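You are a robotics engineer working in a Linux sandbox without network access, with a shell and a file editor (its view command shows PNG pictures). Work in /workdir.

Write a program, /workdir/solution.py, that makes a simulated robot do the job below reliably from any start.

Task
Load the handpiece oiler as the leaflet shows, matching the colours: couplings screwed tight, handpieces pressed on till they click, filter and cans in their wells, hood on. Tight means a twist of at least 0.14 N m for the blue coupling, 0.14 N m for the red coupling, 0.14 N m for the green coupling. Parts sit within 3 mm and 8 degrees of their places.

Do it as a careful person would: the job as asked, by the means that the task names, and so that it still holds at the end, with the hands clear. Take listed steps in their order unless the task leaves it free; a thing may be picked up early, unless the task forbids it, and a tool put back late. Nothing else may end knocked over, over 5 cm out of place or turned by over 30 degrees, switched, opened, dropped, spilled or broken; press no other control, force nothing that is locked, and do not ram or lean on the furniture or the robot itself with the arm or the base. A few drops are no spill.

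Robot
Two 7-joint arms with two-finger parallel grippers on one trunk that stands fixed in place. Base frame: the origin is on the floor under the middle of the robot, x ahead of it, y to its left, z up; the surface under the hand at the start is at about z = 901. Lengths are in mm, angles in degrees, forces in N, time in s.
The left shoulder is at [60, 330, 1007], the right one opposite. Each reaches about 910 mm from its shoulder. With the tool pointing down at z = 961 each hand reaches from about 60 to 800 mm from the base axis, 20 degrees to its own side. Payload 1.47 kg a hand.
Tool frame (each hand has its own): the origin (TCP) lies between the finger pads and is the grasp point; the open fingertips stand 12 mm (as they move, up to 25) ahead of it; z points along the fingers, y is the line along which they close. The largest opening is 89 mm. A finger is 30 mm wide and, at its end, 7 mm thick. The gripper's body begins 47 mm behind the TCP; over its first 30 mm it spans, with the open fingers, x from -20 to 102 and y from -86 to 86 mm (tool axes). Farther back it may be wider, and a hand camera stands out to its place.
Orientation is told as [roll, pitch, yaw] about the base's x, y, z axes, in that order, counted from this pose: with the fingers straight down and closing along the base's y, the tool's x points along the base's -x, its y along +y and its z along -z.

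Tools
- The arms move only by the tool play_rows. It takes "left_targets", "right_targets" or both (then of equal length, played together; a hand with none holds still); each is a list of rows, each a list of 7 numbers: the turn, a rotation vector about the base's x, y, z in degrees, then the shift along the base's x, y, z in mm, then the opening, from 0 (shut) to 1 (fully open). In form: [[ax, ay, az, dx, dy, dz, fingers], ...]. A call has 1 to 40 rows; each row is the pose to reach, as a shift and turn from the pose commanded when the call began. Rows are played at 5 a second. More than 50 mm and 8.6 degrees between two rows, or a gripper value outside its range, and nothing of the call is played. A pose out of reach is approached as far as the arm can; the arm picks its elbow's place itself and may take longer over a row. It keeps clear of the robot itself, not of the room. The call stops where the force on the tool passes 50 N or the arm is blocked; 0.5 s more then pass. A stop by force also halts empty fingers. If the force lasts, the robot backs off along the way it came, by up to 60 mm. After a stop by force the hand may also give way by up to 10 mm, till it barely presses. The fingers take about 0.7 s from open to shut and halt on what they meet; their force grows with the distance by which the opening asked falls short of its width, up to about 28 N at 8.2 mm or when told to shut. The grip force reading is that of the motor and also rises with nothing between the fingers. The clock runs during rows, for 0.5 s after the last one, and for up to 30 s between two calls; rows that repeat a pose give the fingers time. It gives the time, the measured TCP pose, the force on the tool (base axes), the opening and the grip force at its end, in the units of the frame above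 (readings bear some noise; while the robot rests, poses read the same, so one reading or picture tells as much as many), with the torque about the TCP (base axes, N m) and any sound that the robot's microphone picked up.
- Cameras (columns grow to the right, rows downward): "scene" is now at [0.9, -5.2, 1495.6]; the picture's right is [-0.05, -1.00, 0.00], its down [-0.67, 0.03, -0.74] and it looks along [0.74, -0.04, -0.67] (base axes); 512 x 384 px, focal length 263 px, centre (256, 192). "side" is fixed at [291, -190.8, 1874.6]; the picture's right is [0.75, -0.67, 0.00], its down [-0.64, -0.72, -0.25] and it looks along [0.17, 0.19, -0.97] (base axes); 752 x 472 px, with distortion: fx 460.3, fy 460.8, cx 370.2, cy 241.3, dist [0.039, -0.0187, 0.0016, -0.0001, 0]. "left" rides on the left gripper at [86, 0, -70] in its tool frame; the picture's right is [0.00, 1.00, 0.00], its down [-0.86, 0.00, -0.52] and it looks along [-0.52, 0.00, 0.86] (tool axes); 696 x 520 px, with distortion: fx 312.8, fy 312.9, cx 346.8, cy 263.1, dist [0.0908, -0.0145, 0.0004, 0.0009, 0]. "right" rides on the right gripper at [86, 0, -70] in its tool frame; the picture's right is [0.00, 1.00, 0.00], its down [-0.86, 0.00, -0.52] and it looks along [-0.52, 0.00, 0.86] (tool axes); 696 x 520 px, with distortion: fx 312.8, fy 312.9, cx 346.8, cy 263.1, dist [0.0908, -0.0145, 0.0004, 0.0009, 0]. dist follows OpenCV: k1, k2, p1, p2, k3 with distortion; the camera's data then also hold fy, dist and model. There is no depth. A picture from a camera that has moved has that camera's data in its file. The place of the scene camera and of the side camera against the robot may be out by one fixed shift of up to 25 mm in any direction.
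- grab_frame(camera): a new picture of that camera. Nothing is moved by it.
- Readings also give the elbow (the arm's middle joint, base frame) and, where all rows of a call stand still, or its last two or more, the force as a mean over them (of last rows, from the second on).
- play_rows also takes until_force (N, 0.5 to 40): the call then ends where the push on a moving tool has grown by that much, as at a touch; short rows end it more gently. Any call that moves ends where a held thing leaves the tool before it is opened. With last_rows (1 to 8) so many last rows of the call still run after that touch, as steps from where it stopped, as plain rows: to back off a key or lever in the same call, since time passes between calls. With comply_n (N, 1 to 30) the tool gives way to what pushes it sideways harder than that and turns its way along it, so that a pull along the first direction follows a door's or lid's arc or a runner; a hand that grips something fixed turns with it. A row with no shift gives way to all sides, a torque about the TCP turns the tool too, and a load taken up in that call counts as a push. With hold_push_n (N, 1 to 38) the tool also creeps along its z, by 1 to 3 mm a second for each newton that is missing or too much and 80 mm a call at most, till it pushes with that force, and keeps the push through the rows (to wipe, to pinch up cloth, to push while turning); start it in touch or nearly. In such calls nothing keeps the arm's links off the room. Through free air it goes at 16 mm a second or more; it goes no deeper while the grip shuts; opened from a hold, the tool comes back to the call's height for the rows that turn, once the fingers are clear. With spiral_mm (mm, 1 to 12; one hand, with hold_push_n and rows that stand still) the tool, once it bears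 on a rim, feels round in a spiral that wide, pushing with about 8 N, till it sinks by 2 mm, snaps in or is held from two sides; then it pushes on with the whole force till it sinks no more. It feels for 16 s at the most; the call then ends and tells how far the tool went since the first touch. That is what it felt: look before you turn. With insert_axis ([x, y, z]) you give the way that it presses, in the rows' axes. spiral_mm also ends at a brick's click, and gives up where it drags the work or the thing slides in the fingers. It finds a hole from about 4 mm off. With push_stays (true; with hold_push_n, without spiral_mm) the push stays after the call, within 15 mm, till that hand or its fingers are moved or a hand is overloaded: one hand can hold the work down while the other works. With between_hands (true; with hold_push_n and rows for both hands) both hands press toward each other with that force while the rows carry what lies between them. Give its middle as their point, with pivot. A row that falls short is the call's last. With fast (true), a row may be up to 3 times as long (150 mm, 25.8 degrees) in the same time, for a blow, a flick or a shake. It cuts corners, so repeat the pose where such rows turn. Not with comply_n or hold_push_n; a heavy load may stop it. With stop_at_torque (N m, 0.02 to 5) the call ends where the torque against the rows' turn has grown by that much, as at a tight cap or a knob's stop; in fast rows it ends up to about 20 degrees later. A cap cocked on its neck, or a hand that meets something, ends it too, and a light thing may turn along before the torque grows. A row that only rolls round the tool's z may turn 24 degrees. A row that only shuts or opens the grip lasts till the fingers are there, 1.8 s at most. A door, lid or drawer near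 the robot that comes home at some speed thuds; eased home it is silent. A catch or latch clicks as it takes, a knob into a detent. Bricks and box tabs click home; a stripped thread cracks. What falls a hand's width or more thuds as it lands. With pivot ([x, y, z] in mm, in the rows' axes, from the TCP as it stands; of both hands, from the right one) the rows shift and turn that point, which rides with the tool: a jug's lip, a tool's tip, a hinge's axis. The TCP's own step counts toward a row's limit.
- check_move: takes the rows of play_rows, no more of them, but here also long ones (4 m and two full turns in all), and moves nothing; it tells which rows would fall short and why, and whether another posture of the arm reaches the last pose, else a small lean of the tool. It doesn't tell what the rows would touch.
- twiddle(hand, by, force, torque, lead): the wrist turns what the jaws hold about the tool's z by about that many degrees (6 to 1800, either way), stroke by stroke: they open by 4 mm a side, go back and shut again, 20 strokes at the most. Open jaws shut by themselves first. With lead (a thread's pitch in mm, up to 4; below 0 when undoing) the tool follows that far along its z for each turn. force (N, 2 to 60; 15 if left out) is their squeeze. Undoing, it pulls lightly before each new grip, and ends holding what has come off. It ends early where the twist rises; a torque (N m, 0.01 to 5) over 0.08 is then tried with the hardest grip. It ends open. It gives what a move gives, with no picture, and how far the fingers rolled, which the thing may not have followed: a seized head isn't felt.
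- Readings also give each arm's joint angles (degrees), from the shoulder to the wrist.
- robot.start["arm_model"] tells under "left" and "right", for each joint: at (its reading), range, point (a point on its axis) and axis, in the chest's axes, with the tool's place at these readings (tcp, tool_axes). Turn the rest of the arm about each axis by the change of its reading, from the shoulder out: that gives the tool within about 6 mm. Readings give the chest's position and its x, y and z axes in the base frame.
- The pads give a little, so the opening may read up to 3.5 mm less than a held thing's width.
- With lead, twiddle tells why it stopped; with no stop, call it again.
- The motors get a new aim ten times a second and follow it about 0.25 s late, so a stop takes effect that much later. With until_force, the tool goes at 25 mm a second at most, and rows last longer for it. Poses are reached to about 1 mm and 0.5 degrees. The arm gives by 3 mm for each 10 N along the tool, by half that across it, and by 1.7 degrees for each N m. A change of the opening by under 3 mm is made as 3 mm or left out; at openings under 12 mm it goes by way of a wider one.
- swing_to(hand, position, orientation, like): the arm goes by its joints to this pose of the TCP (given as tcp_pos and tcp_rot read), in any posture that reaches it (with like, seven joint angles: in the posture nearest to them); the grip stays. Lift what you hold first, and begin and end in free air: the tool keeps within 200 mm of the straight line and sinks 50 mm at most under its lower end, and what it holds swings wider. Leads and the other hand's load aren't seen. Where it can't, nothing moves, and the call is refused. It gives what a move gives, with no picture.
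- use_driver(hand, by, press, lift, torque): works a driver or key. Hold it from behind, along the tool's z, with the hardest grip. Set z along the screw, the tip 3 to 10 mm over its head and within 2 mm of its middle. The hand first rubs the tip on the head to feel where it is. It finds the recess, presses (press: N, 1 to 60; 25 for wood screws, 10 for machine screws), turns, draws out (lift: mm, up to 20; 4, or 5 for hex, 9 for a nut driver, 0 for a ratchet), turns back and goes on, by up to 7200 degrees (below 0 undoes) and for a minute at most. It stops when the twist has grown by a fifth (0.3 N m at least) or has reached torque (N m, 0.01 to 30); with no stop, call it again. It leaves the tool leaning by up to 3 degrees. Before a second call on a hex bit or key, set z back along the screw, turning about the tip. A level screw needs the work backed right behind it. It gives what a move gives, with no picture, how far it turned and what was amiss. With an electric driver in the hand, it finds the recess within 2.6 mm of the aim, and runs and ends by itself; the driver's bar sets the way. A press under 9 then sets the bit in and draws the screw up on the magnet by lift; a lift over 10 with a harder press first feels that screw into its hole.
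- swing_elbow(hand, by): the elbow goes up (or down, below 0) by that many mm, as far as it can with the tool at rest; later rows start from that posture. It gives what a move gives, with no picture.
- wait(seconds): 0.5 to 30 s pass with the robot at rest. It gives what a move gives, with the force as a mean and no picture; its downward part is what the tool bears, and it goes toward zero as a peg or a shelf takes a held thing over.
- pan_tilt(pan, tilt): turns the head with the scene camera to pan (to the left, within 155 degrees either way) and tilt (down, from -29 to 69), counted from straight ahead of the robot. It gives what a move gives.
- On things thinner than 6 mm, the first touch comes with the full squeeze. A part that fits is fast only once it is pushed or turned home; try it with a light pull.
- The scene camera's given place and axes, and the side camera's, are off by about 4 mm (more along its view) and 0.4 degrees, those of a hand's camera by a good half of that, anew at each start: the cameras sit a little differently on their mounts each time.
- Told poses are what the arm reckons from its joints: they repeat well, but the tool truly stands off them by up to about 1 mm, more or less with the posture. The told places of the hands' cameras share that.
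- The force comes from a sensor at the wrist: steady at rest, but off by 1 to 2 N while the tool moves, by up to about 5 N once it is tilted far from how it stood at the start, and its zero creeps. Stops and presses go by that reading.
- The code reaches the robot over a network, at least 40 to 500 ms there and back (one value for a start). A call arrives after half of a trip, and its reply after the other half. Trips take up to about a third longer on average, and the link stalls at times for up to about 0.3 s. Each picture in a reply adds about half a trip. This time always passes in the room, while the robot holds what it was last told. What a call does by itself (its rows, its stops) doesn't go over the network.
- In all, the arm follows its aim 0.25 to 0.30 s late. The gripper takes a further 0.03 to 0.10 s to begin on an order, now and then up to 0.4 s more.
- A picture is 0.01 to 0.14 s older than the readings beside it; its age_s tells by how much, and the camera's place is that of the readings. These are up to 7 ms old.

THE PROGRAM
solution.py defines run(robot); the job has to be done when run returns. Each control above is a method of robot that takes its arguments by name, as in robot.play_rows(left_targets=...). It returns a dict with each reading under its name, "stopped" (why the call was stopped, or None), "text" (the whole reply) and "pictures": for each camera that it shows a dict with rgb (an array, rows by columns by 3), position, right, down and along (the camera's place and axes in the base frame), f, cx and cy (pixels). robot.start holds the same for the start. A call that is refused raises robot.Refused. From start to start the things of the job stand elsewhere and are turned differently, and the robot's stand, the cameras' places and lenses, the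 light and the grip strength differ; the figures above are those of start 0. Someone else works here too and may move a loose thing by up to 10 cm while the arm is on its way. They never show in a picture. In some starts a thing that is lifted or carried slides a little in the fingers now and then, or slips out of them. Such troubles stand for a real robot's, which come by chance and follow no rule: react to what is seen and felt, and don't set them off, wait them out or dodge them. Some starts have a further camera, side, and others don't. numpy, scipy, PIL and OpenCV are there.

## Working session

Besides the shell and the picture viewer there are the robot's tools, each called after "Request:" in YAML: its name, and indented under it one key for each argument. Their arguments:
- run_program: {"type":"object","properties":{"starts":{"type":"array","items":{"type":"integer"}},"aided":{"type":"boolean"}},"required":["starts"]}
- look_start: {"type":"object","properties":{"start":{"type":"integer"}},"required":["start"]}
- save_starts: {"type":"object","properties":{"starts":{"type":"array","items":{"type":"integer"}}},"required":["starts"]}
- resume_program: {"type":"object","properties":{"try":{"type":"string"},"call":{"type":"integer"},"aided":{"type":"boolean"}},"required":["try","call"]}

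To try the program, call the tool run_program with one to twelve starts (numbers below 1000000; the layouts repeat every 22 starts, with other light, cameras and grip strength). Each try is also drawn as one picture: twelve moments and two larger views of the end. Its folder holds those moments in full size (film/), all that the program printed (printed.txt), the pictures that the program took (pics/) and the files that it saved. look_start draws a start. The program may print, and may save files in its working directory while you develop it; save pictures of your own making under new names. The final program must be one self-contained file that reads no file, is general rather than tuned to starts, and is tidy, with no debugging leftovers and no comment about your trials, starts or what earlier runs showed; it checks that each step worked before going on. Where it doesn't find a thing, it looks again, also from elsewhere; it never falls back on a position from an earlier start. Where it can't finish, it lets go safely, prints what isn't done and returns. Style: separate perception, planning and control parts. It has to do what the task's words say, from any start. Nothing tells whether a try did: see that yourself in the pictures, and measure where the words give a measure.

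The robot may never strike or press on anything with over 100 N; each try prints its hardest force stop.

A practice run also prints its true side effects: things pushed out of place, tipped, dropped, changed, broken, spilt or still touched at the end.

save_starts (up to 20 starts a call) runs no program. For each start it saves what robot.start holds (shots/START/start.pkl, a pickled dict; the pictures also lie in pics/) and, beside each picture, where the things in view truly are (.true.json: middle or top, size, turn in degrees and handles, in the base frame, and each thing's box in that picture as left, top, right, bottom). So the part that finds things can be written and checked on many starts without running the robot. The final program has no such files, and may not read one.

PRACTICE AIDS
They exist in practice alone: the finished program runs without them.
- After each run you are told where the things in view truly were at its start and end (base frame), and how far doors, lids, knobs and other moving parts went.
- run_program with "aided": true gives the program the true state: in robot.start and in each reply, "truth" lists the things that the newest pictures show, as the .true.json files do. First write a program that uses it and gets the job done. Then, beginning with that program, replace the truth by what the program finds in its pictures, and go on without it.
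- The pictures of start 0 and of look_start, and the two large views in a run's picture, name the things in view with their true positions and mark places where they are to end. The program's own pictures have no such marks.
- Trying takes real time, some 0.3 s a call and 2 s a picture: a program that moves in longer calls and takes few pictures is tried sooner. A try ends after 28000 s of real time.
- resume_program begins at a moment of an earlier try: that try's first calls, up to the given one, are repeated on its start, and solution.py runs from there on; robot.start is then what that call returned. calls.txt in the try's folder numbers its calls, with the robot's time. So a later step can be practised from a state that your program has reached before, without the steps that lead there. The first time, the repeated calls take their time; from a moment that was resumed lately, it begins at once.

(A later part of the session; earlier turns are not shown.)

```bash
cd /workdir && cat src/e_find.py src/f_room.py
```

```text
def visible_outline(sight, pose, solid, own, scale=1.0):
    """The part of a solid's outline that a view shows: points in the thing's frame, their pixels and normals."""
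    points, normals = outline(sight.view, pose, solid.scaled(scale))
    pixels, seen = sight.sees(pose.at(points), solid)
    seen &= ~hidden(points, pose.local(sight.view.camera.p), screens(solid, own), 0.6 if solid.colour in HUES else -0.3)
    return points[seen] / scale, pixels[seen], normals[seen]


def fit_outlines(sights, solids, place, spreads, reaches, own=()):
    """Moves a model until the outlines of its solids lie on the edges in all views.

    place(change) gives pose and scale, spreads tell how large each change may be expected, and own are the model's
    solids that may hide one another. Gives pose, scale and the share of the visible outline that fits.
    """
    spreads = np.array(spreads, float)
    change, fitting = np.zeros(len(spreads)), 0.0
    for reach in reaches:
        pose, scale = place(change)
        matches, visible = [], 0
        for sight, solid in itertools.product(sights, solids):
            points, pixels, normals = visible_outline(sight, pose, solid, own, scale)
            if len(points):
                offsets, found = find_edges(sight.view, pixels, normals, solid.colour, reach)
                visible += len(points)
                matches.append((sight.view, points[found], normals[found], (pixels + offsets[:, None] * normals)[found]))
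        if not matches:
            break

        def misfit(c):
            at, size = place(c)
            return np.concatenate([((v.project(at.at(size * p)) - edge) * n).sum(1) for v, p, n, edge in matches])

        def cost(c):
            off = misfit(c) / (0.2 * reach)
            return np.append(0.5 * np.sign(off) * np.sqrt(np.log1p(off ** 2)), c / spreads)

        change = least_squares(cost, change, x_scale=spreads, max_nfev=12).x
        fitting = (np.abs(misfit(change)) < 1.3).sum() / max(visible, 12)
    return *place(change), float(fitting)


def screens(solid, solids):
    """Those of a thing's solids that may hide some of this one."""
    return [] if isinstance(solid, Band) else [s for s in solids if s is not solid]


def hidden(points, eye, solids, depth=0.0):
    """Which points lie behind one of the solids as seen from the eye, all in one frame."""
    if not solids:
        return np.zeros(points.shape[:-1], bool)
    along = np.array([2, 5, 9, 14, 20, 28, 38, 50, 65, 80, 95.0])
    way = points[..., None, :] + along[:, None] * unit(eye - points)[..., None, :]
    return np.any([(s.distance(way) < -depth).any(-1) for s in solids], 0)


def probes(solid, eyes, margins):
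    """For each eye: 20 points that should show a solid's colour, and then 20 that lie a margin outside of it."""
    sights = unit(eyes - solid.middle)
    across = unit(np.cross(sights, UP + 1e-3 * X))[:, None]
    margins = margins[:, None, None]
    if isinstance(solid, Band):
        front = front_arcs(solid, eyes, np.linspace(-0.6, 0.6, 10)) + solid.middle
        half = (solid.high - solid.low) / 2 * UP
        beyond = half + margins * UP / np.maximum(np.hypot(sights[:, 0], sights[:, 1]), 0.3)[:, None, None]
        flanks = [solid.middle + a * half / 2 + b * (solid.radius + margins) * across for a in (-1, 1) for b in (-1, 1)]
        return np.concatenate([front - 0.4 * half, front + 0.4 * half, front[:, 1:9] - beyond, front[:, 1:9] + beyond,
                               *flanks], 1)
    round_about = np.linspace(0, 2 * np.pi, 10, endpoint=False)[:, None]
    outward = np.cos(round_about) * across + np.sin(round_about) * np.cross(sights[:, None], across)
    corners = solid.corners(12) - solid.middle
    rim = corners[(outward @ corners.T).argmax(2)]
    rim, outward = (np.concatenate([a, (a + np.roll(a, 1, 1)) / 2], 1) for a in (rim, outward))
    return solid.middle + np.concatenate([0.75 * rim, rim + margins * outward], 1)


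def agreement(sights, solids, places, axes, own=()):
    """For many poses: how well the solids are filled with their colours, and free of them just outside (0 to 1)."""
    scores = []
    for solid in solids:
        middles = places + axes @ solid.middle
        total, weight = np.zeros(len(places)), np.zeros(len(places))
        for sight in sights:
            view = sight.view
            pixels = view.project(middles)
            if not ((pixels > -30) & (pixels < view.size + 30)).all(1).any():
                continue
            eyes = np.einsum("nij,ni->nj", axes, view.camera.p - places)
            distances = np.linalg.norm(middles - view.camera.p, axis=1)
            points = probes(solid, eyes, 1.5 + 1.8 * distances / view.focal[0])
            pixels, seen = sight.sees(places[:, None] + points @ axes.transpose(0, 2, 1), solid)
            seen[:, :20] &= ~hidden(points[:, :20], eyes[:, None], screens(solid, own))
            share = sample(view.share(solid.colour), pixels) * seen
            inside, outside = (share[:, k].sum(1) / np.maximum(seen[:, k].sum(1), 1) for k in (np.s_[:20], np.s_[20:]))
            shown = seen[:, :20].mean(1) * (1 - unit(eyes - solid.middle)[:, 2] ** 2 * isinstance(solid, Band))
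            total += shown * (inside - outside)
            weight += shown
        scores.append(total / (weight + 0.1))
    return np.mean(scores, 0)


def blobs(sight, colour):
    """Middles and areas of the patches of a colour."""
    mask = ((sight.view.share(colour) > 0.5) & (sight.view.open > sight.alike)).astype(np.uint8)
    _, _, stats, middles = cv2.connectedComponentsWithStats(cv2.morphologyEx(mask, cv2.MORPH_OPEN, np.ones((2, 2))))
    keep = np.flatnonzero(stats[1:, cv2.CC_STAT_AREA] >= 8) + 1
    keep = keep[np.argsort(-stats[keep, cv2.CC_STAT_AREA])][:25]
    return middles[keep] - 0.5, stats[keep, cv2.CC_STAT_AREA]


def stacked(poses):
    return np.array([p.p for p in poses]), np.array([p.R for p in poses])


def find_oiler(sights, surface_z):
    """The oiler's pose and scale, from its row of blue, red and green discs and its wells; or None."""
    poses = []
    for sight in sights:
        view = sight.view
        spots = {mark: blobs(sight, mark.colour)[0][:5] for mark in OILER_MARKS if mark.colour != "teal"}
        for first, second in itertools.combinations([mark for mark in spots if len(spots[mark])], 2):
            apart = first.middle - second.middle
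            for a, b in itertools.product(*(view.on_level(spots[mark], surface_z + BOARD_THICKNESS + mark.middle[2])
                                            for mark in (first, second))):
                if abs(norm(a - b) / norm(apart) - 1) < 0.2:
                    R = turn((azimuth(a - b) - azimuth(apart)) * UP)
                    poses.append(Pose((a + b - R @ (first.middle + second.middle)) / 2, R))
    for index in np.argsort(-agreement(sights, OILER_MARKS, *stacked(poses)))[:3] if poses else ():
        pose, scale, fitting = fit_outlines(sights, OILER_MARKS,
                                            lambda c: (poses[index].turned(c[3] * UP).shifted(c[:3]), 1 + c[4]),
                                            (10, 10, 10, 5, 0.1), (12, 8, 4, 3))
        if fitting > 0.4:
            return pose, scale
    return None


def anchor(sight, oiler):
    """Corrects a view's camera so that the oiler appears where it is known to be; False if it doesn't show there."""
    view, marks = sight.view, coloured(oiler)
    seen, _, fitting = fit_outlines([sight], marks,
                                    lambda c: (oiler.pose.turned(c[3:], view.camera.p).shifted(c[:3]), 1.0),
                                    (1, 1, 1, 0.3, 0.3, 0.3), (9, 4, 3), marks)
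    if fitting > 0.3:
        view.camera = oiler.pose @ seen.inv() @ view.camera
    return fitting > 0.3


def lowest_point(part, pose):
    return min(pose.at(s.corners(24))[:, 2].min() for s in part.solids)


def resting_poses(part):
    """The ways in which a part can stand or lie on a surface at height 0."""
    lying = [axes_along(heading(a), UP) for a in range(0, 360, 20)]
    standing = [turn(a * UP) for a in range(-90, 90, 15)] if part.kind == "hood" else [np.eye(3)]
    if part.kind == "filter":
        standing.append(turn(180 * X))
    return [Pose(-lowest_point(part, Pose(R=R)) * UP, R) for R in standing + lying]


def spigot_evidence(sights, coupling, pose):
    """How much the pictures speak for a coupling's ringed spigot being where this pose has it."""
    spigot, total = coupling.solids[1], 0.0
    for sight in sights:
        view = sight.view
        eye = pose.local(view.camera.p)
        lines = np.array([[spigot.radius * heading(azimuth(eye) + a) + z * UP
                           for z in np.linspace(spigot.low + 2, spigot.high - 1, 20)] for a in (-50, -25, 0, 25, 50)])
        pixels, seen = sight.sees(pose.at(lines))
        plain = seen & (sample(view.share(coupling.colour), pixels) < 0.3)
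        light = np.log(sample(view.grey, pixels) + 20)
        ripple = np.abs(light[:, 2:-2] - (light[:, :-4] + light[:, 4:]) / 2)
        total += (np.minimum(ripple, 0.25) * plain[:, :-4] * plain[:, 4:]).mean()
    return total


def outline_contrast(sight, part, pose, solids):
    """How plainly edges run along these solids' outlines: their sum for each of some small shifts of the picture."""
    outlines = [visible_outline(sight, pose, solid, opaque(part))[1:] for solid in solids]
    pixels, normals = (np.vstack(column) for column in zip(*outlines))
    shifts = np.mgrid[-1.6:1.7:0.4, -1.6:1.7:0.4].reshape(2, -1).T
    if not len(pixels):
        return np.zeros(len(shifts))
    at = pixels + shifts[:, None]
    across, along = (np.linalg.norm(sample(sight.view.rgb, at + step) - sample(sight.view.rgb, at - step), axis=-1)
                     for step in (0.7 * normals, 0.7 * normals[:, ::-1] * [1, -1]))
    return np.sqrt(np.maximum(across - along, 0)).sum(1)


def aim_handpiece(sights, part, pose):
    """A handpiece's ring hardly tells whether it stands or which way it lies; its barrel's outline does."""
    ring = pose.at(part.key.middle)
    near = sorted(sights, key=lambda sight: norm(sight.view.camera.p - ring))[:4]
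    poses = [Pose(ring - R @ part.key.middle, R)
             for R in [np.eye(3)] + [axes_along(heading(a), UP) for a in range(0, 360, 4)]]
    return max(poses, key=lambda p: sum(outline_contrast(s, part, p, part.solids[2:4]).max() for s in near)
               * (1.0 if abs(p.z[2]) < 0.8 else 1.6))


def spin_handpiece(sights, part, pose, within=180):
    """The pose turned about the handpiece's axis so that its neck and head lie on their outlines."""
    barrels = [outline_contrast(sight, part, pose, part.solids[2:5]) for sight in sights]

    def contrast(spin):
        spun = pose.turned(spin * pose.z)
        return sum((barrel + outline_contrast(sight, part, spun, part.solids[5:])).max()
                   for sight, barrel in zip(sights, barrels))

    rough = max(np.arange(-within, within, 6), key=contrast)
    return pose.turned(max(rough + np.arange(-6, 7), key=contrast) * pose.z)


def refine_part(sights, part, pose, reaches=(6, 4, 3), settled=False):
    """Fits a resting part's pose to its outline; a settled one keeps its height and tilt. Also tells how sure it is."""
    centre = pose.at(part.key.middle)
    lying = abs(pose.z[2]) < 0.8
    tip_axis = unit(np.cross(pose.z, UP)) if lying else np.zeros(3)

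    def place(c):
        return pose.turned(c[4] * tip_axis, centre).turned(c[3] * UP, centre).shifted(c[:3]), 1.0

    may_turn = 20 if (lying and part.kind != "handpiece") or part.kind == "hood" else 1e-3
    spreads = (5, 5, 1e-2, may_turn, 1e-3) if settled else (5, 5, 4, may_turn, 8)
    fitted, _, fitting = fit_outlines(sights, coloured(part), place, spreads, reaches, opaque(part))
    return fitted, (fitting + colour_match(sights, part, [fitted])[0]) / 2


def colour_match(sights, part, poses):
    return agreement(sights, coloured(part), *stacked(poses), opaque(part))


def find_part(sights, part, levels, allowed):
    """The pose of a resting part and how sure it is (0 to 1); the pose is None if it isn't seen.

    levels are the heights of the surfaces on which it may rest, and allowed(points, level) tells where it may be.
    """
    ways = resting_poses(part)
    size = norm(np.ptp(np.vstack([s.corners() for s in part.marks]), axis=0))
    middles = np.unique(np.linspace(part.marks[0].middle, part.marks[-1].middle, 5), axis=0)
    marks = [(way.R, way.R @ middle, round(way.at(middle)[2])) for way in ways for middle in middles]
    spots = {}
    for sight in sights:
        view = sight.view
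        middles, areas = blobs(sight, part.colour)
        for height, z in itertools.product({mark[2] for mark in marks} if len(areas) else (), levels):
            points = view.on_level(middles, z + height)
            filled = areas * (view.camera.local(points)[:, 2] / view.focal[0] / size) ** 2
            for point in points[(filled > 0.012) & (filled < 1.0) & allowed(points, z)]:
                spots.setdefault((height, *np.round(point / 6)), (point, view.camera.p - point))

    def bulge(axis, to_eye):
        """A band shows on the near side of its middle."""
        return 0.75 * part.key.radius * unit(to_eye - (to_eye @ axis) * axis) if isinstance(part.key, Band) else 0

    tries = [Pose(point - bulge(R[:, 2], to_eye) - offset, R) for (height, *_), (point, to_eye) in spots.items()
             for R, offset, own_height in marks if own_height == height]
    if not tries:
        return None, 0.0
    best = []
    for index in np.argsort(-colour_match(sights, part, tries))[:80]:
        pose = tries[index]
        if len(best) < 6 and all(norm(pose.at(part.key.middle) - b.at(part.key.middle)) > 12
                                 or pose.z @ b.z < 0.85 for b in best):
            best.append(pose)
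    pose, sureness = max((refine_part(sights, part, pose, (min(size / 4, 14), 5, 3)) for pose in best), key=lambda fit: fit[1])
    if abs(pose.z[2]) < 0.8 and part.kind == "coupling":
        turned_over = pose.turned(180 * pose.x, pose.at(part.key.middle))
        pose = max(pose, turned_over, key=lambda p: spigot_evidence(sights, part, p))
    elif abs(pose.z[2]) < 0.8 and part.kind == "handpiece":
        pose = aim_handpiece(sights, part, pose)
    return pose, sureness


def shows(sights, part):
    """Whether a part's colour shows where its pose has it; None if too little of that place is in sight."""
    shares = []
    for sight, solid in itertools.product(sights, part.marks):
        view = sight.view
        eye = part.pose.local([view.camera.p])
        points = probes(solid, eye, np.zeros(1))[0, :20]
        pixels, seen = sight.sees(part.pose.at(points))
        seen &= ~hidden(points, eye, screens(solid, opaque(part)))
        end_on = isinstance(solid, Band) and abs(unit(eye - solid.middle)[0, 2]) > 0.88
        if seen.mean() > 0.6 and not end_on:
            shares.append(sample(cv2.dilate(view.share(part.colour), np.ones((5, 5))), pixels[seen]).mean())
    return bool(max(shares) > 0.35) if shares else None


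def find_seated(sights, part, seat):
    """The pose of a part that sits in or over its seat, and how sure it is."""
    tries = [seat.shifted(rise * UP) for rise in np.arange(0, part.entry + 2, 2)]
    rough = tries[colour_match(sights, part, tries).argmax()]
    spreads = (1, 1, 3, 0.5, 0.5, 1 if part.kind == "hood" else 1e-3)
    pose, _, fitting = fit_outlines(sights, coloured(part), lambda c: (rough.turned(c[3:]).shifted(c[:3]), 1.0),
                                    spreads, (5, 4, 3), opaque(part))
    pose.p[2] = max(pose.p[2], seat.p[2])
    if part.kind == "handpiece":
        pose = spin_handpiece(sights, part, pose)
    return pose, (fitting + colour_match(sights, part, [pose])[0]) / 2


def find_held(sights, part, tool):
    """The pose of a part between the fingers, where it may have slid and swung, and how sure it is."""
    pivot = part.pose.at(part.pose.local(tool.at([0, 0, fingertip(part.width) - 10]))[2] * UP)

    def slid(pose, c):
        return pose.turned(c[3] * tool.y + c[4] * np.cross(tool.y, pose.z), pivot).shifted(tool.R @ c[:3])

    down, out = tool.R.T @ -part.pose.z, tool.R.T @ np.cross(tool.y, part.pose.z)
    slides = np.array([[*(a * down + b * out), swing, 0] for a in range(-9, 19, 3) for b in range(-9, 10, 3)
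                       for swing in range(-30, 31, 6)])
    tries = [slid(part.pose, c) for c in slides]
    unlikely = np.linalg.norm(slides * [1, 1, 1, 0.5, 0], axis=1) / 200
    rough = tries[(colour_match(sights, part, tries) - unlikely).argmax()]
    spreads = (3, 0.7, 3, 3, 0.3)
    pose, _, fitting = fit_outlines(sights, coloured(part), lambda c: (slid(rough, c), 1.0), spreads, (8, 4, 3), opaque(part))
    if part.kind == "handpiece":
        rough = pose
        pose = fit_outlines(sights, part.solids[:5], lambda c: (slid(rough, c), 1.0), spreads, (4, 3), opaque(part))[0]
    return pose, (fitting + colour_match(sights, part, [pose])[0]) / 2


SURFACE_Z = 901.0
SURE, PLAIN = 0.38, 0.6  # how well a part's model has to match the pictures: at the least, and to be beyond doubt


def seen_values(view, image, points):
    """A picture's values at points of the room; NaN where it doesn't show them."""
    pixels = view.project(points)
    return np.where(sample(view.open, pixels) > 0.99, sample(image, pixels), np.nan)


def middle_of(values):
    """Along the first axis: the median of the values that are not NaN, or 0."""
    return np.ma.filled(np.ma.median(np.ma.masked_invalid(values), 0), 0.0)


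def find_board(views, oiler):
    """The blue-grey board under the oiler, from where its tint ends on each side."""
    reds = [np.log(view.rgb[..., 0] + 5) - 0.9 * np.log(view.grey + 5) for view in views]

    def edge(outward, nearest, farthest, half_length):
        reach = np.arange(nearest, farthest, 0.5)
        grid = reach[:, None] * outward + np.linspace(-1, 1, 80)[:, None, None] * half_length * np.cross(UP, outward)
        rises = []
        for view, red in zip(views, reds):
            from_outside = oiler.local(view.camera.p) @ outward > reach
            points = oiler.at(grid - np.outer(from_outside, BOARD_THICKNESS * UP))
            rises.append(ndimage.gaussian_filter1d(seen_values(view, red, points), 2, order=1))
        return reach[middle_of(np.vstack(rises)).argmax()] + 1.5

    low = (-edge(-X, 105, 160, 220), -edge(-Y, 250, 330, 100), -BOARD_THICKNESS)
    high = (edge(X, 105, 140, 220), edge(Y, 250, 330, 100), 0)
    return Thing("board", [Box("clear", low, high)], oiler, margin=0)


def find_surroundings(views, board):
    """Rough hulls of what stands round the board: the printed leaflet behind it and the heaps of teal cloth."""
    top = board.solids[0]
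    x, y = np.mgrid[-400:300:6, -700:700:6]
    grid = np.dstack([x, y, np.full(x.shape, top.low[2])])

    def on_table(image_of):
        return middle_of([seen_values(view, image_of(view), board.pose.at(grid)) for view in views])

    def print_lines(view):
        return cv2.dilate(cv2.morphologyEx(np.log(view.grey + 5), cv2.MORPH_BLACKHAT, np.ones((5, 5))), np.ones((11, 11)))

    def patches(mask, least):
        labels, count = ndimage.label(ndimage.binary_opening(ndimage.binary_closing(mask, iterations=2), iterations=2))
        return [cells for cells in (grid[labels == k + 1] for k in range(count)) if len(cells) >= least]

    things = []
    for cells in patches((on_table(lambda view: view.share("cloth")) > 0.5) & (top.distance(grid) > 8), 300):
        low, high = cells.min(0), cells.max(0)
        inset = np.minimum(45, (high - low) / 3)
        hulls = [Box("clear", low, high + 45 * UP), Box("clear", low + inset, high - inset + 120 * UP)]
        things.append(Thing("cloth", hulls, board.pose, margin=-5))
    for cells in patches((on_table(print_lines) > 0.09) & (x > top.high[0] + 12) & (np.abs(y) < top.high[1] + 20), 100):
        cells = cells[cells[:, 0] < np.percentile(cells[:, 0], 2) + 50]
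        ys = np.unique(cells[:, 1])
        slope, front, _, _ = theilslopes([cells[cells[:, 1] == y, 0].min() for y in ys], ys)
        foot = Pose([front - 8, 0, top.low[2]], turn(-azimuth([1, slope]) * UP) @ turn(LEAFLET_LEAN * Y))
        things.append(Thing("leaflet", [Box("clear", (0, ys[0] - 4, 0), (250, ys[-1] + 4, 295))], board.pose @ foot))
    return things


class Room:
    """What is known of the workplace."""

    def __init__(self, views, oiler_pose, scale):
        self.scale = scale
        self.oiler = Thing("oiler", [s.scaled(scale) for s in OILER_MARKS + OILER_BODY], oiler_pose, margin=0)
        self.board = find_board(views, oiler_pose)
        self.table = Thing("table", [Box("clear", (150, -2000, -500), (2000, 2000, 0))],
                           Pose((oiler_pose.p[2] - BOARD_THICKNESS) * UP), margin=0)
        trunk = Thing("trunk", [Box("clear", (-150, -130, 0), (100, 130, 1650))], Pose())
        self.fixed = [self.table, self.board, self.oiler, trunk] + find_surroundings(views, self.board)
        self.parts = make_parts(scale)
        self.mistaken = []  # parts with places where they seemed to be, but a closer look didn't show them

    def things(self, *without):
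        return [t for t in self.fixed + self.parts if t.pose is not None and t not in without]

    def seat_of(self, part):
        return self.oiler.pose @ part.seat

    def at_seat(self, part):
        """Whether the part stands in or on what guides it to its seat."""
        if part.lost:
            return False
        off = part.pose.p - self.seat_of(part).p
        return norm(level(off)) < 3 and abs(off[2]) < part.rest + 3 and angle_between(part.pose.z, UP) < 8

    def may_rest_at(self, part, points, surface_z):
        ruled_out = ([t.distance(points) < -8 for t in self.fixed if t.name in ("oiler", "leaflet")]
                     + [self.board.distance(points * [1, 1, 0] + (surface_z + 4) * UP) < -3]
                     + [np.linalg.norm(points - place, axis=1) < 25 for which, place in self.mistaken if which is part])
        return ~np.any(ruled_out, 0) & (points[:, 0] > 120) & (np.linalg.norm(points[:, :2], axis=1) < 1100)

    def twist_of(self, part):
        """By how much a part is turned from how it belongs; 0 for a round one."""
        period = {"handpiece": 360, "hood": 180}.get(part.kind)
        return wrap(azimuth(part.pose.x) - azimuth(self.oiler.pose.x), period) if period else 0.0

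    def is_home(self, part):
        return self.at_seat(part) and part.pose.p[2] - self.seat_of(part).p[2] < 2.5 and abs(self.twist_of(part)) < 7

    def hiding_places(self, views):
        """Places to look at that cover the table, first those of which these views show the least."""
        cells = self.board.pose.at([[x, y, 15] for x in range(-375, 226, 25) for y in range(-500, 501, 25)])
        cells = cells[np.min([t.distance(cells) for t in self.things()], 0) > 5]
        seen = sum(sight.sees(cells)[1] for sight in self.sights(views))
        doubt = 1 / ((0.2 + seen) * (30 + self.board.distance(cells))) ** 2
        apart = np.linalg.norm(cells - cells[:, None], axis=2)
        while doubt.any():
            best = ((apart < 70) @ doubt).argmax()
            doubt[apart[best] < 180] = 0
            yield cells[best]

    def sights(self, views, subject=None, also=()):
        """The views, each with how far it sees past the things other than the subject."""
        things = [t for t in self.things(subject) if not getattr(t, "lost", False)]
        return [Sight(view, things + list(also), getattr(subject, "colour", None)) for view in views]

    def move_oiler(self, pose):
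        for part in self.parts:
            if self.at_seat(part):
                part.pose = pose @ self.oiler.pose.inv() @ part.pose
        self.oiler.pose = pose

    def add_pegs(self):
        """The pegs on which the handpieces stand stay behind when those are taken."""
        peg = [Round("clear", -PEG_BASE, 0, 12).scaled(self.scale), Round("clear", 0, 18, 5).scaled(self.scale)]
        self.fixed += [Thing("peg", peg, Pose(part.pose.p), margin=0) for part in self.parts
                       if part.kind == "handpiece" and part.pose is not None and part.pose.z[2] > 0.9]

    def lost(self):
        return [part for part in self.parts if part.lost]

    def find_lost(self, views):
        """Looks for the lost parts: first for those that show plainly, which then can't be taken for others."""
        for least in (PLAIN, PLAIN, SURE):
            for part in sorted(self.lost(), key=lambda part: -part.height):
                self.update(part, views, least)

    def update(self, part, views, least=SURE):
        pose = self.find(part, views, least)
        part.pose, part.lost = pose or part.pose, pose is None

    def find(self, part, views, least):
        """Looks for a resting part in these views; gives its pose, or None if it doesn't show as surely as that."""
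        sights = self.sights(views, part)
        if self.at_seat(part):
            pose, sureness = find_seated(sights, part, Pose(self.seat_of(part).p, turn_onto(part.pose.z, UP) @ part.pose.R))
            if sureness > 0.7 * least:
                return pose
        for levels in (self._surfaces(part), self.table.pose.p[2] + np.array([25, 48, 68])):
            pose, sureness = find_part(sights, part, levels, partial(self.may_rest_at, part))
            if sureness > least:
                pose = self._settled(sights, part, pose)
                return spin_handpiece(sights, part, pose) if part.kind == "handpiece" else pose
        return None

    def _surfaces(self, part):
        table, board = self.table.pose.p[2], self.board.pose.p[2]
        return [table, board] + [board + PEG_BASE * self.scale] * (part.kind == "handpiece")

    def loose(self):
        return [part for part in self.parts if not part.lost and not self.at_seat(part)]

    def moved(self, views):
        """The loose parts that these views show to have left their places."""
        return [part for part in self.loose() if shows(self.sights(views, part), part) is False]

    def shift_of(self, part, views):
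        """The small, level shift by which these views correct a part's pose; None if it has left its place."""
        sights = self.sights(views, part)
        if shows(sights, part) is None:
            return np.zeros(3)
        pose, sureness = refine_part(sights, part, part.pose, (9, 4, 3), settled=True)
        shift = level(pose.at(part.key.middle) - part.pose.at(part.key.middle))
        return shift if sureness > SURE and norm(shift) < 6 and pose.angle_to(part.pose) < 12 else None

    def _settled(self, sights, part, pose):
        """Sets a fitted pose flat on the table or the board, if it nearly is so."""
        flat = min((UP, -UP, unit(level(pose.z))), key=lambda axis: angle_between(axis, pose.z))
        if angle_between(flat, pose.z) < 7:
            pose = pose.turned(turn_of(turn_onto(pose.z, flat)), pose.at(part.key.middle))
        surfaces = self._surfaces(part)[::2 if part.kind == "handpiece" and pose.z[2] > 0.9 else 1]
        drop = min((lowest_point(part, pose) - z for z in surfaces), key=abs)
        if abs(drop) < 2.5:
            pose = refine_part(sights, part, pose.shifted(-drop * UP), (4, 3), settled=True)[0]
        return pose
```

```bash
cd /workdir && cat src/q_plan.py
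```

```text
ARM_RADIUS = 70.0
ROOMY = 8.0


@lru_cache(maxsize=64)
def hand_clouds(gap):
    """The hand as clouds of points, each with the distance that it has to keep from things."""
    fingers = finger_boxes(gap)
    return ([(box.skin(7), 1.2) for box in fingers[:2]] + [(box.skin(11), 1.5) for box in fingers[2:]]
            + [(solid.skin(16), 4.0) for solid in PALM])


def part_clouds(part, in_tool):
    return [(in_tool.at(solid.skin()), 1.0) for solid in part.solids]


def slack(clouds, places, axes, things, most):
    """For many poses: by how much the clouds clear the things, up to most. Below 0 they are too near."""
    least = np.broadcast_to(most, len(places)).astype(float)
    for points, margin in clouds:
        middle = points.mean(0)
        radius = np.linalg.norm(points - middle, axis=1).max()
        live = np.flatnonzero(least > -ROOMY)
        middles = places[live] + axes[live] @ middle
        for thing in things if len(live) else ():
            local = thing.pose.local(middles)
            hub, extent = local.mean(0), norm(np.ptp(local, axis=0))
            keep = margin + thing.margin
            for solid in thing.solids:
                if solid.distance(hub) - extent - radius - keep > least.max():
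                    continue
                near = live[solid.distance(local) - radius - keep < least[live]]
                if len(near):
                    cloud = thing.pose.local(places[near, None] + points @ axes[near].transpose(0, 2, 1))
                    least[near] = np.minimum(least[near], solid.distance(cloud).min(1) - keep)
    return np.maximum(least, -ROOMY)


def arm_slack(arm, q, things):
    balls = arm.balls(q)
    return np.min([t.distance(balls).min(1) - t.margin for t in things], 0) - ARM_RADIUS


def arm_as_thing(arm, q, tool, gap):
    """An arm with its hand, as something for the other arm and its camera to get round."""
    joints = tool.local(arm.spine(q)[0])
    links = [rod("white", a - 45 * unit(b - a), b + 45 * unit(b - a), 58) for a, b in zip(joints, joints[1:])]
    return Thing("arm", finger_boxes(gap) + PALM + links, tool, margin=25)


class Grips:
    """The ways to hold a part: tool poses in its frame, for each style of grip at each spin about its axis."""

    def __init__(self, part):
        tip = fingertip(part.width)
        radius = part.width / 2
        flat_sided = part.kind not in ("coupling", "handpiece", "filter", "can")
        depths = (14.6, 18, 22) if flat_sided else sorted({radius - 9.5, radius - 6, radius - 2, max(radius - 2, 14.6)})
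        shank = np.outer(np.arange(*part.shank, 0.5), UP)
        enough = min(20, 0.7 * np.ptp(part.shank))
        tools, quality, back = [], [], []
        for lean, height, depth in itertools.product(range(-90, 91, 10), part.finger_heights, depths):
            R = tool_down(0, lean)
            side = 1 if lean >= 0 else -1
            corners = np.array([[-PAD_HALF_WIDTH, 0, tip], [PAD_HALF_WIDTH, 0, tip]]) @ R.T
            tool = Pose([side * (depth - (side * corners[:, 0]).max()), 0, height - corners[:, 2].min()], R)
            x, _, z = tool.local(shank).T
            held = 0.5 * np.sum((np.abs(x) < PAD_HALF_WIDTH - 2) & (z < tip - 1.5) & (z > tip - PAD_LENGTH + 2))
            if held >= 0.45 * enough and (lean or depth >= 13):
                tools.append(tool)
                quality.append(min(held / enough, 1) + 0.3 * min(depth / 12, 1))
                back.append(max(55, part.height - height + 20))
        spins = [Pose(R=turn(a * UP)) for a in range(0, 360, 180 if flat_sided else 15)]
        self.shape = (len(tools), len(spins))
        self.places, self.axes = stacked([spin @ tool for tool in tools for spin in spins])
        self.quality = np.array(quality)
        self.off_palm = slack(hand_clouds(part.width)[8:], self.places, self.axes, [Thing("", part.solids, Pose(), 0)], 1) > 0
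        self.back = np.repeat(back, len(spins))


def by_its_ends(part):
    """A lying part taken as an upright block, whose two ends the fingers are to hold."""
    radius = part.width / 2
    pose = Pose(part.pose.at(part.height / 2 * UP), axes_along(UP, np.cross(part.pose.z, UP)))
    pose.p[2] = lowest_point(part, part.pose)
    block = Box(part.colour, (-radius, -part.height / 2, 0), (radius, part.height / 2, 2 * radius))
    return Part(part.name, [block], pose, kind=f"lying {part.kind}", width=part.height, shank=(radius - 4, radius + 4),
                finger_heights=(2.2, 6))


@dataclass
class Hold:
    """Where a hand works on a part: its pose there, drawn back from it, and with the part lifted."""
    side: str
    pose: Pose
    back: Pose
    back_joints: np.ndarray
    lifted: Pose
    lifted_joints: np.ndarray
    width: float
    opening: float


class Holds:
    """Many tool poses, each rated for each arm by the room round it and the ease of reaching it."""

    def __init__(self, arms, places, axes, back, lift, gaps, things, usable=True):
        self.places, self.axes, self.lift, self.gaps = places, axes, lift * UP, gaps
        self.back = np.reshape(back, (-1, 1)) * unit(UP - axes[:, :, 2])
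        self.room = np.where(usable, ROOMY, -ROOMY)
        for gap, shift in ([(max(gaps), share * self.back) for share in (0, 0.3, 0.6, 1)]
                           + [(min(gaps), share * self.lift) for share in (0, 0.5, 1)]):
            self.room = slack(hand_clouds(gap), places + shift, axes, things, self.room)
            self.room[self.room < 0] = -ROOMY
        self.merit, self.joints = {}, {}
        for side, arm in arms.items():
            self.merit[side] = np.full(len(places), -np.inf)
            self.joints[side] = np.zeros((2, len(places), 7))
            free = np.flatnonzero(self.room >= 0)
            if len(free):
                self._reach(side, arm, free, things)

    def _reach(self, side, arm, free, things):
        q, ease = arm.solve(self.places[free], self.axes[free])
        for k, shift in enumerate((self.back, self.lift)):
            self.joints[side][k, free], there = arm.track(q, (self.places + shift)[free], self.axes[free])
            ease = np.minimum(ease, there)
        lean = np.degrees(np.arccos(np.clip(-self.axes[free, 2, 2], -1, 1)))
        stretch = np.linalg.norm(self.places[free] - arm.shoulder, axis=1)
        merit = (0.4 * self.room[free] / ROOMY + 1.5 * np.minimum(ease, 0.4) - lean / 150 - stretch / 1500
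                 - np.abs(q[:, 6]) / 2000 - np.abs(self.axes[free, 2, 1]))
        self.merit[side][free] = np.where((ease >= 0) & (arm_slack(arm, q, things) >= 0), merit, -np.inf)

    def hold(self, side, index):
        pose = Pose(self.places[index], self.axes[index])
        back_joints, lifted_joints = self.joints[side][:, index]
        return Hold(side, pose, pose.shifted(self.back[index]), back_joints, pose.shifted(self.lift), lifted_joints,
                    min(self.gaps), max(self.gaps))

    def best(self):
        side = max(self.merit, key=lambda s: self.merit[s].max())
        index = self.merit[side].argmax()
        return self.hold(side, index) if np.isfinite(self.merit[side][index]) else None


@dataclass
class Move:
    """One hand takes a part and sets it down elsewhere."""
    part: Part
    take: Hold
    leave: Hold
    merit: float
    to_seat: bool = False


class Planner:
    """Chooses grips, places to change a grip, viewpoints and routes."""

    def __init__(self, room, arms):
        self.room, self.arms = room, arms
        self.grips = {}

    def next_move(self, part):
        """The move that takes a part to its seat, or else a step nearer to that; None if there is none."""
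        cloth = [t for t in self.room.fixed if t.name == "cloth"]
        move = self._advance(part, 16, []) or self._advance(part, 8, []) or self._advance(part, 10, cloth)
        if move:
            return move
        near = self.loose_near(part.centre, part)
        for blocking in [[other] for other in near[:3]] + [near[:2], near]:
            if blocking and self._advance(part, 8, cloth + blocking):
                return self.move_away(blocking, part.centre)
        return None

    def _advance(self, part, spare, ignored):
        things = self.room.things(part, *ignored)
        takes = self._holds(part, part.pose, spare, things)
        if takes.best():
            seat = self._holds(part, self.room.seat_of(part).shifted(part.rest * UP), spare, things)
            move = self._pair(part, takes, seat)
            if move:
                return replace(move, to_seat=True)
            move = self._regrip(part, takes, seat, spare, things)
            if move:
                return move
        return self._lay_anew(part, takes, spare, things) if abs(part.pose.z[2]) < 0.8 else None

    def loose_near(self, point, but):
        """The loose parts round a point, the nearest first."""
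        loose = [p for p in self.room.parts if p is not but and p.pose is not None and not self.room.at_seat(p)]
        return sorted((p for p in loose if p.distance(point) < 170), key=lambda p: p.distance(point))

    def move_away(self, parts, point):
        """A move that takes one of these parts away from a point."""
        for part in parts:
            things = self.room.things(part)
            takes = self._holds(part, part.pose, 10, things)
            for spot in self._free_spots(part, point)[:6] if takes.best() else ():
                move = self._pair(part, takes, self._holds(part, self._resting(part, spot, part.pose.R), 10, things))
                if move:
                    return move
        return None

    def _holds(self, part, pose, spare, things):
        if part.kind not in self.grips:
            self.grips[part.kind] = Grips(part)
        grips = self.grips[part.kind]
        axes = pose.R @ grips.axes
        usable = grips.off_palm & (np.abs(axes[:, 2, 1]) < 0.55) & (axes[:, 2, 2] < -0.15)
        return Holds(self.arms, pose.at(grips.places), axes, grips.back, self.lift(part, pose),
                     (part.width, part.width + spare), things, usable)

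    def lift(self, part, pose):
        """How far a part has to go straight up to be free."""
        over_handpieces = part.kind == "hood" and self.room.oiler.distance(pose.p) < 25
        return part.solids[1].high[2] + 5 if over_handpieces else 45.0

    def _pair(self, part, takes, leaves):
        """The best grip that works at both ends; a round part may be spun in between."""
        grips = self.grips[part.kind]
        spins = grips.shape[1]
        same = np.where(np.eye(spins), 0, 0 if part.kind in ("coupling", "filter", "can", "hood") else -np.inf)
        moves = []
        for side in self.arms:
            a, b = (holds.merit[side].reshape(grips.shape) for holds in (takes, leaves))
            merit = grips.quality[:, None, None] + a[:, :, None] + b[:, None] + same
            style, i, j = np.unravel_index(merit.argmax(), merit.shape)
            if np.isfinite(merit.max()):
                moves.append(Move(part, takes.hold(side, style * spins + i), leaves.hold(side, style * spins + j),
                                  merit.max()))
        return max(moves, key=lambda move: move.merit, default=None)

    def _free_spots(self, part, shun=None):
        """Bare places on the table in front of the robot, the roomiest and most central first."""
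        spots = np.array([[x, y, self.room.table.pose.p[2]] for x in (310, 350, 390, 430) for y in range(-300, 301, 60)])
        free = np.min([t.distance(spots + 5 * UP) + 50 * (t is self.room.board)
                       for t in self.room.things(part, self.room.table)], 0)
        if shun is not None:
            free = np.minimum(free, np.linalg.norm(spots - shun, axis=1) - 90)
        order = np.argsort(0.15 * np.linalg.norm(spots[:, :2] - [400, 0], axis=1) - np.minimum(free, 120))
        return spots[order][free[order] > (130 if part.kind == "hood" else 85)]

    @staticmethod
    def _resting(part, spot, R):
        pose = Pose(spot - level(R[:, 2]) * part.height / 2, R)
        return pose.shifted((spot[2] - lowest_point(part, pose)) * UP)

    def _regrip(self, part, takes, seat, spare, things):
        """A move that stands the part on a free spot from where it can go to its seat."""
        options = []
        for spot in self._free_spots(part)[:10]:
            for yaw in (0, 60, -60) if part.kind in ("handpiece", "hood") else (0,):
                there = self._holds(part, Pose(spot, turn(yaw * UP)), spare, things)
                first, second = self._pair(part, takes, there), self._pair(part, there, seat)
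                if first and second:
                    options.append((first.merit + second.merit, first))
            if len(options) >= 3:
                break
        return max(options, key=lambda option: option[0])[1] if options else None

    def _lay_anew(self, part, takes, spare, things):
        """A move that lays a lying part on a free spot with its top toward a shoulder, as is best for standing it up."""
        seat = self.room.seat_of(part).p
        shoulders = sorted((arm.shoulder for arm in self.arms.values()), key=lambda shoulder: norm(shoulder - seat))
        ways = [(part, takes, turn_onto(part.pose.z, unit(level(part.pose.z))) @ part.pose.R)]
        if part.height + spare < WIDEST_GAP:
            block = by_its_ends(part)
            ways.append((block, self._holds(block, block.pose, spare, things), block.pose.R))
        ways = [way for way in ways if way[1].best()]
        for shoulder, spot in itertools.product(shoulders, self._free_spots(part)[:6]):
            spin = turn((azimuth(shoulder - spot) - azimuth(part.pose.z)) * UP)
            moves = [self._pair(held, holds, self._holds(held, self._resting(held, spot, spin @ R), spare, things))
                     for held, holds, R in ways]
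            if any(moves):
                return replace(max(filter(None, moves), key=lambda move: move.merit), part=part)
        return None

    def put_aside(self, side, part, tool):
        """A hold for setting a held part down on a free spot, standing or lying as is nearer to how it is held."""
        flat = min((UP, unit(level(part.pose.z))), key=lambda axis: angle_between(axis, part.pose.z))
        R = turn_onto(part.pose.z, flat) @ part.pose.R
        tools = [self._resting(part, spot, turn(yaw * UP) @ R) @ part.pose.inv() @ tool
                 for spot in self._free_spots(part)[:8] for yaw in range(0, 360, 30)]
        holds = (Holds({side: self.arms[side]}, *stacked([t.shifted(rise * UP) for t in tools]), part.height, 45,
                       (part.width, part.width + 16), self.room.things(part)).best() for rise in (4, 20) if tools)
        return next(filter(None, holds), None)

    def can_set_down(self, side, part, tool, goal):
        return Holds({side: self.arms[side]}, *stacked([tool]), 40, 0, (part.width, part.width + 8),
                     self.room.things(part)).best() is not None

    def screwing_hold(self, coupling):
        """A hold straight over a coupling on its stud, and the longest stroke that the wrist has room for."""
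        sides = np.arange(0, 360, 15)
        point = self.room.seat_of(coupling).p + (6 + fingertip(coupling.width)) * UP
        holds = Holds(self.arms, *stacked([Pose(point, tool_down(a)) for a in sides]), 45, 0,
                      (coupling.width, coupling.width + 14), self.room.things(coupling))
        merits = dict(holds.merit)
        for stroke in (120, 90, 60, 30):
            swept = range(-stroke // 15, 1)
            for side, merit in merits.items():
                arm = self.arms[side]
                wrist_free = np.abs(holds.joints[side][0, :, 6] + stroke * arm.axes[6] @ arm.tool.z) < 140
                holds.merit[side] = np.where(wrist_free, np.mean([np.roll(merit, -k) for k in swept], 0), -np.inf)
            if holds.best():
                return holds.best(), stroke
        return None, 0

    def swivelling_hold(self, handpiece, by):
        """A hold straight over a seated handpiece, from which the hand can turn it by this angle."""
        point = handpiece.pose.p + (handpiece.finger_heights[-1] + fingertip(handpiece.width)) * UP
        first, *others = (Holds(self.arms, *stacked([Pose(point, tool_down(a + b)) for a in range(0, 360, 15)]),
                                handpiece.height, 0, (handpiece.width, handpiece.width + 12), self.room.things(handpiece))
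                          for b in np.linspace(0, by, 4))
        for side in self.arms:
            first.merit[side] += sum(holds.merit[side] for holds in others)
        return first.best()

    def pressing_hold(self, handpiece):
        """A hold with the shut fingertips on the crown of a handpiece that sits on its coupling."""
        crown = handpiece.pose.at(self.room.scale * CROWN)
        for lean in (0, 5, 10, 15, 20):
            tools = [Pose(crown - fingertip(0) * R[:, 2], R) for R in (tool_down(a, lean) for a in range(0, 360, 15))]
            hold = Holds(self.arms, *stacked(tools), 25, 0, (0,), self.room.things(handpiece)).best()
            if hold:
                return hold
        return None


def viewpoints(arm, joints, mount, targets, slopes, earlier, things, subject):
    """Tool poses with postures from which the hand's camera sees some points freely, and from other sides than before.

    slopes is the range of angles from the vertical, earlier are the cameras' places so far. The best come first.
    """
    in_picture = unit([(x, y, 1) for x, y in ((0, 0.35), (0, 0.05), (0, -0.3), (-0.35, -0.3), (0.35, -0.3))])
    tools = [tool_down(side, lean) for side in range(0, 360, 15) for lean in (-30, -15, 0, 15, 30, 45, 60)]
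    options = [(R, -R @ mount.R @ ray, distance) for R in tools for ray in in_picture for distance in (220, 270, 330, 400)]
    axes, backs, distances = (np.array(column) for column in zip(*options))
    slope = np.degrees(np.arccos(backs[:, 2]))
    axes, backs, distances = (a[(slope > slopes[0]) & (slope < slopes[1])] for a in (axes, backs, distances))
    target = np.mean(targets, 0)
    eyes = target + distances[:, None] * backs
    places = eyes - axes @ mount.p
    to_eyes = eyes[:, None] - targets
    x, y, z = np.moveaxis(-to_eyes @ axes @ mount.R, -1, 0)
    framed = ((np.abs(y / z + 0.05) < 0.6) & (np.abs(x / z) < np.where(y / z > 0.05, 0.25, 0.9))).all(1)
    lines = targets + to_eyes * np.linspace(25 / distances, 1, 30)[..., None, None]
    in_sight = np.min([t.distance(lines).min((0, 2)) for t in things
                       if t is not subject and t.name not in ("table", "board", "peg")], 0)
    room = slack(hand_clouds(WIDEST_GAP), places, axes, things, np.where(framed & (in_sight > -3), 50, -ROOMY))
    free = np.flatnonzero(room > 20)
    if not len(free):
        return []
    q, ease = arm.solve(places[free], axes[free])
    apart = np.degrees(np.arccos(np.clip(backs[free] @ unit(np.reshape(earlier, (-1, 3)) - target).T, -1, 1)))
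    merit = (np.minimum(in_sight[free], 18) / 12 + apart.min(1, initial=60) / 40 + np.minimum(ease, 0.4) + room[free] / 100
             - np.abs(q - joints).max(1) / 400 - np.abs(q[:, 4]) / 150 - distances[free] / 250)
    merit[(ease < 0.1) | (arm_slack(arm, q, things) < 20) | (q[:, 5] < 15)] = -np.inf
    return [(Pose(places[free[k]], axes[free[k]]), q[k]) for k in np.argsort(-merit)[:30:6] if np.isfinite(merit[k])]


def route(arm, start, goal, clouds, things, keep_up=None):
    """Postures to swing through from start to goal, as clear of things as can be; None if there is no way.

    keep_up is a direction in the tool frame that has to stay near the vertical.
    """
    def costs(nodes, pairs):
        legs = [np.linspace(nodes[i], nodes[j], int(np.abs(nodes[i] - nodes[j]) @ [10, 10, 6, 8, 4, 4, 2] / 20) + 4)
                for i, j in pairs]
        q = np.vstack(legs)
        _, _, places, axes = arm.forward(q)
        room = np.minimum(slack(clouds, places, axes, things, 45), arm_slack(arm, q, things) + 15)
        tipped = np.zeros(len(q)) if keep_up is None else np.degrees(np.arccos(np.clip((axes @ keep_up)[:, 2], -1, 1)))
        for leg in np.split(np.arange(len(q)), np.cumsum([len(leg) for leg in legs])[:-1]):
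            ends, gone = leg[[0, -1]], 0.5 * np.maximum(np.arange(len(leg)) - 5, 0) - 1
            needed = np.minimum(np.minimum(room[ends[0]] + gone, room[ends[1]] + gone[::-1]), 14)
            fine = (room[leg] >= needed).all() and (room[leg] < -2).sum() < 6 and tipped[leg].max() < tipped[ends].max() + 12
            yield 15 + len(leg) + (((45 - room[leg]) / 10) ** 2).sum() if fine else np.inf

    def stopovers():
        ends = arm.forward([start, goal])[2]
        for share in (0, 1, 0.35, 0.65):
            q, place = start + share * (goal - start), ends[0] + share * (ends[1] - ends[0])
            inward = unit(level(arm.shoulder - place))
            shifts = ((60, 0), (130, 0), (60, 70), (130, 100), (210, 0), (210, 140))[::1 if share in (0, 1) else 3]
            places = np.array([place + rise * UP + pull * inward for rise, pull in shifts])
            axes = np.tile(arm.pose(q).R, (len(places), 1, 1))
            postures, ease = arm.track(np.tile(q, (len(places), 1)), places, axes, steps=10)
            yield from postures[(ease > -0.7) & arm.allows(postures) & (slack(clouds, places, axes, things, 20) > 14)]

    def straightened(a, b):
        """The postures after a up to b, with more between them where the tool's way is much bent."""
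        places = arm.forward(np.linspace(a, b, 7))[2]
        stray = np.linalg.norm(places - np.linspace(places[0], places[-1], 7), axis=1).max()
        if stray < 90 and places[:, 2].min() > places[[0, -1], 2].min() - 20:
            return [b]
        return straightened(a, (a + b) / 2) + straightened((a + b) / 2, b)

    if next(costs([start, goal], [(0, 1)])) < 130:
        return straightened(start, goal)
    nodes = [start, goal, *stopovers()]
    pairs = list(itertools.combinations(range(len(nodes)), 2))
    graph = np.full((len(nodes), len(nodes)), np.inf)
    graph[tuple(np.transpose(pairs))] = list(costs(nodes, pairs))
    onward = dijkstra(graph, directed=False, indices=1, return_predecessors=True)[1]
    if onward[0] < 0:
        return None
    way, at = [], 0
    while at != 1:
        way += straightened(nodes[at], nodes[onward[at]])
        at = onward[at]
    return way
```

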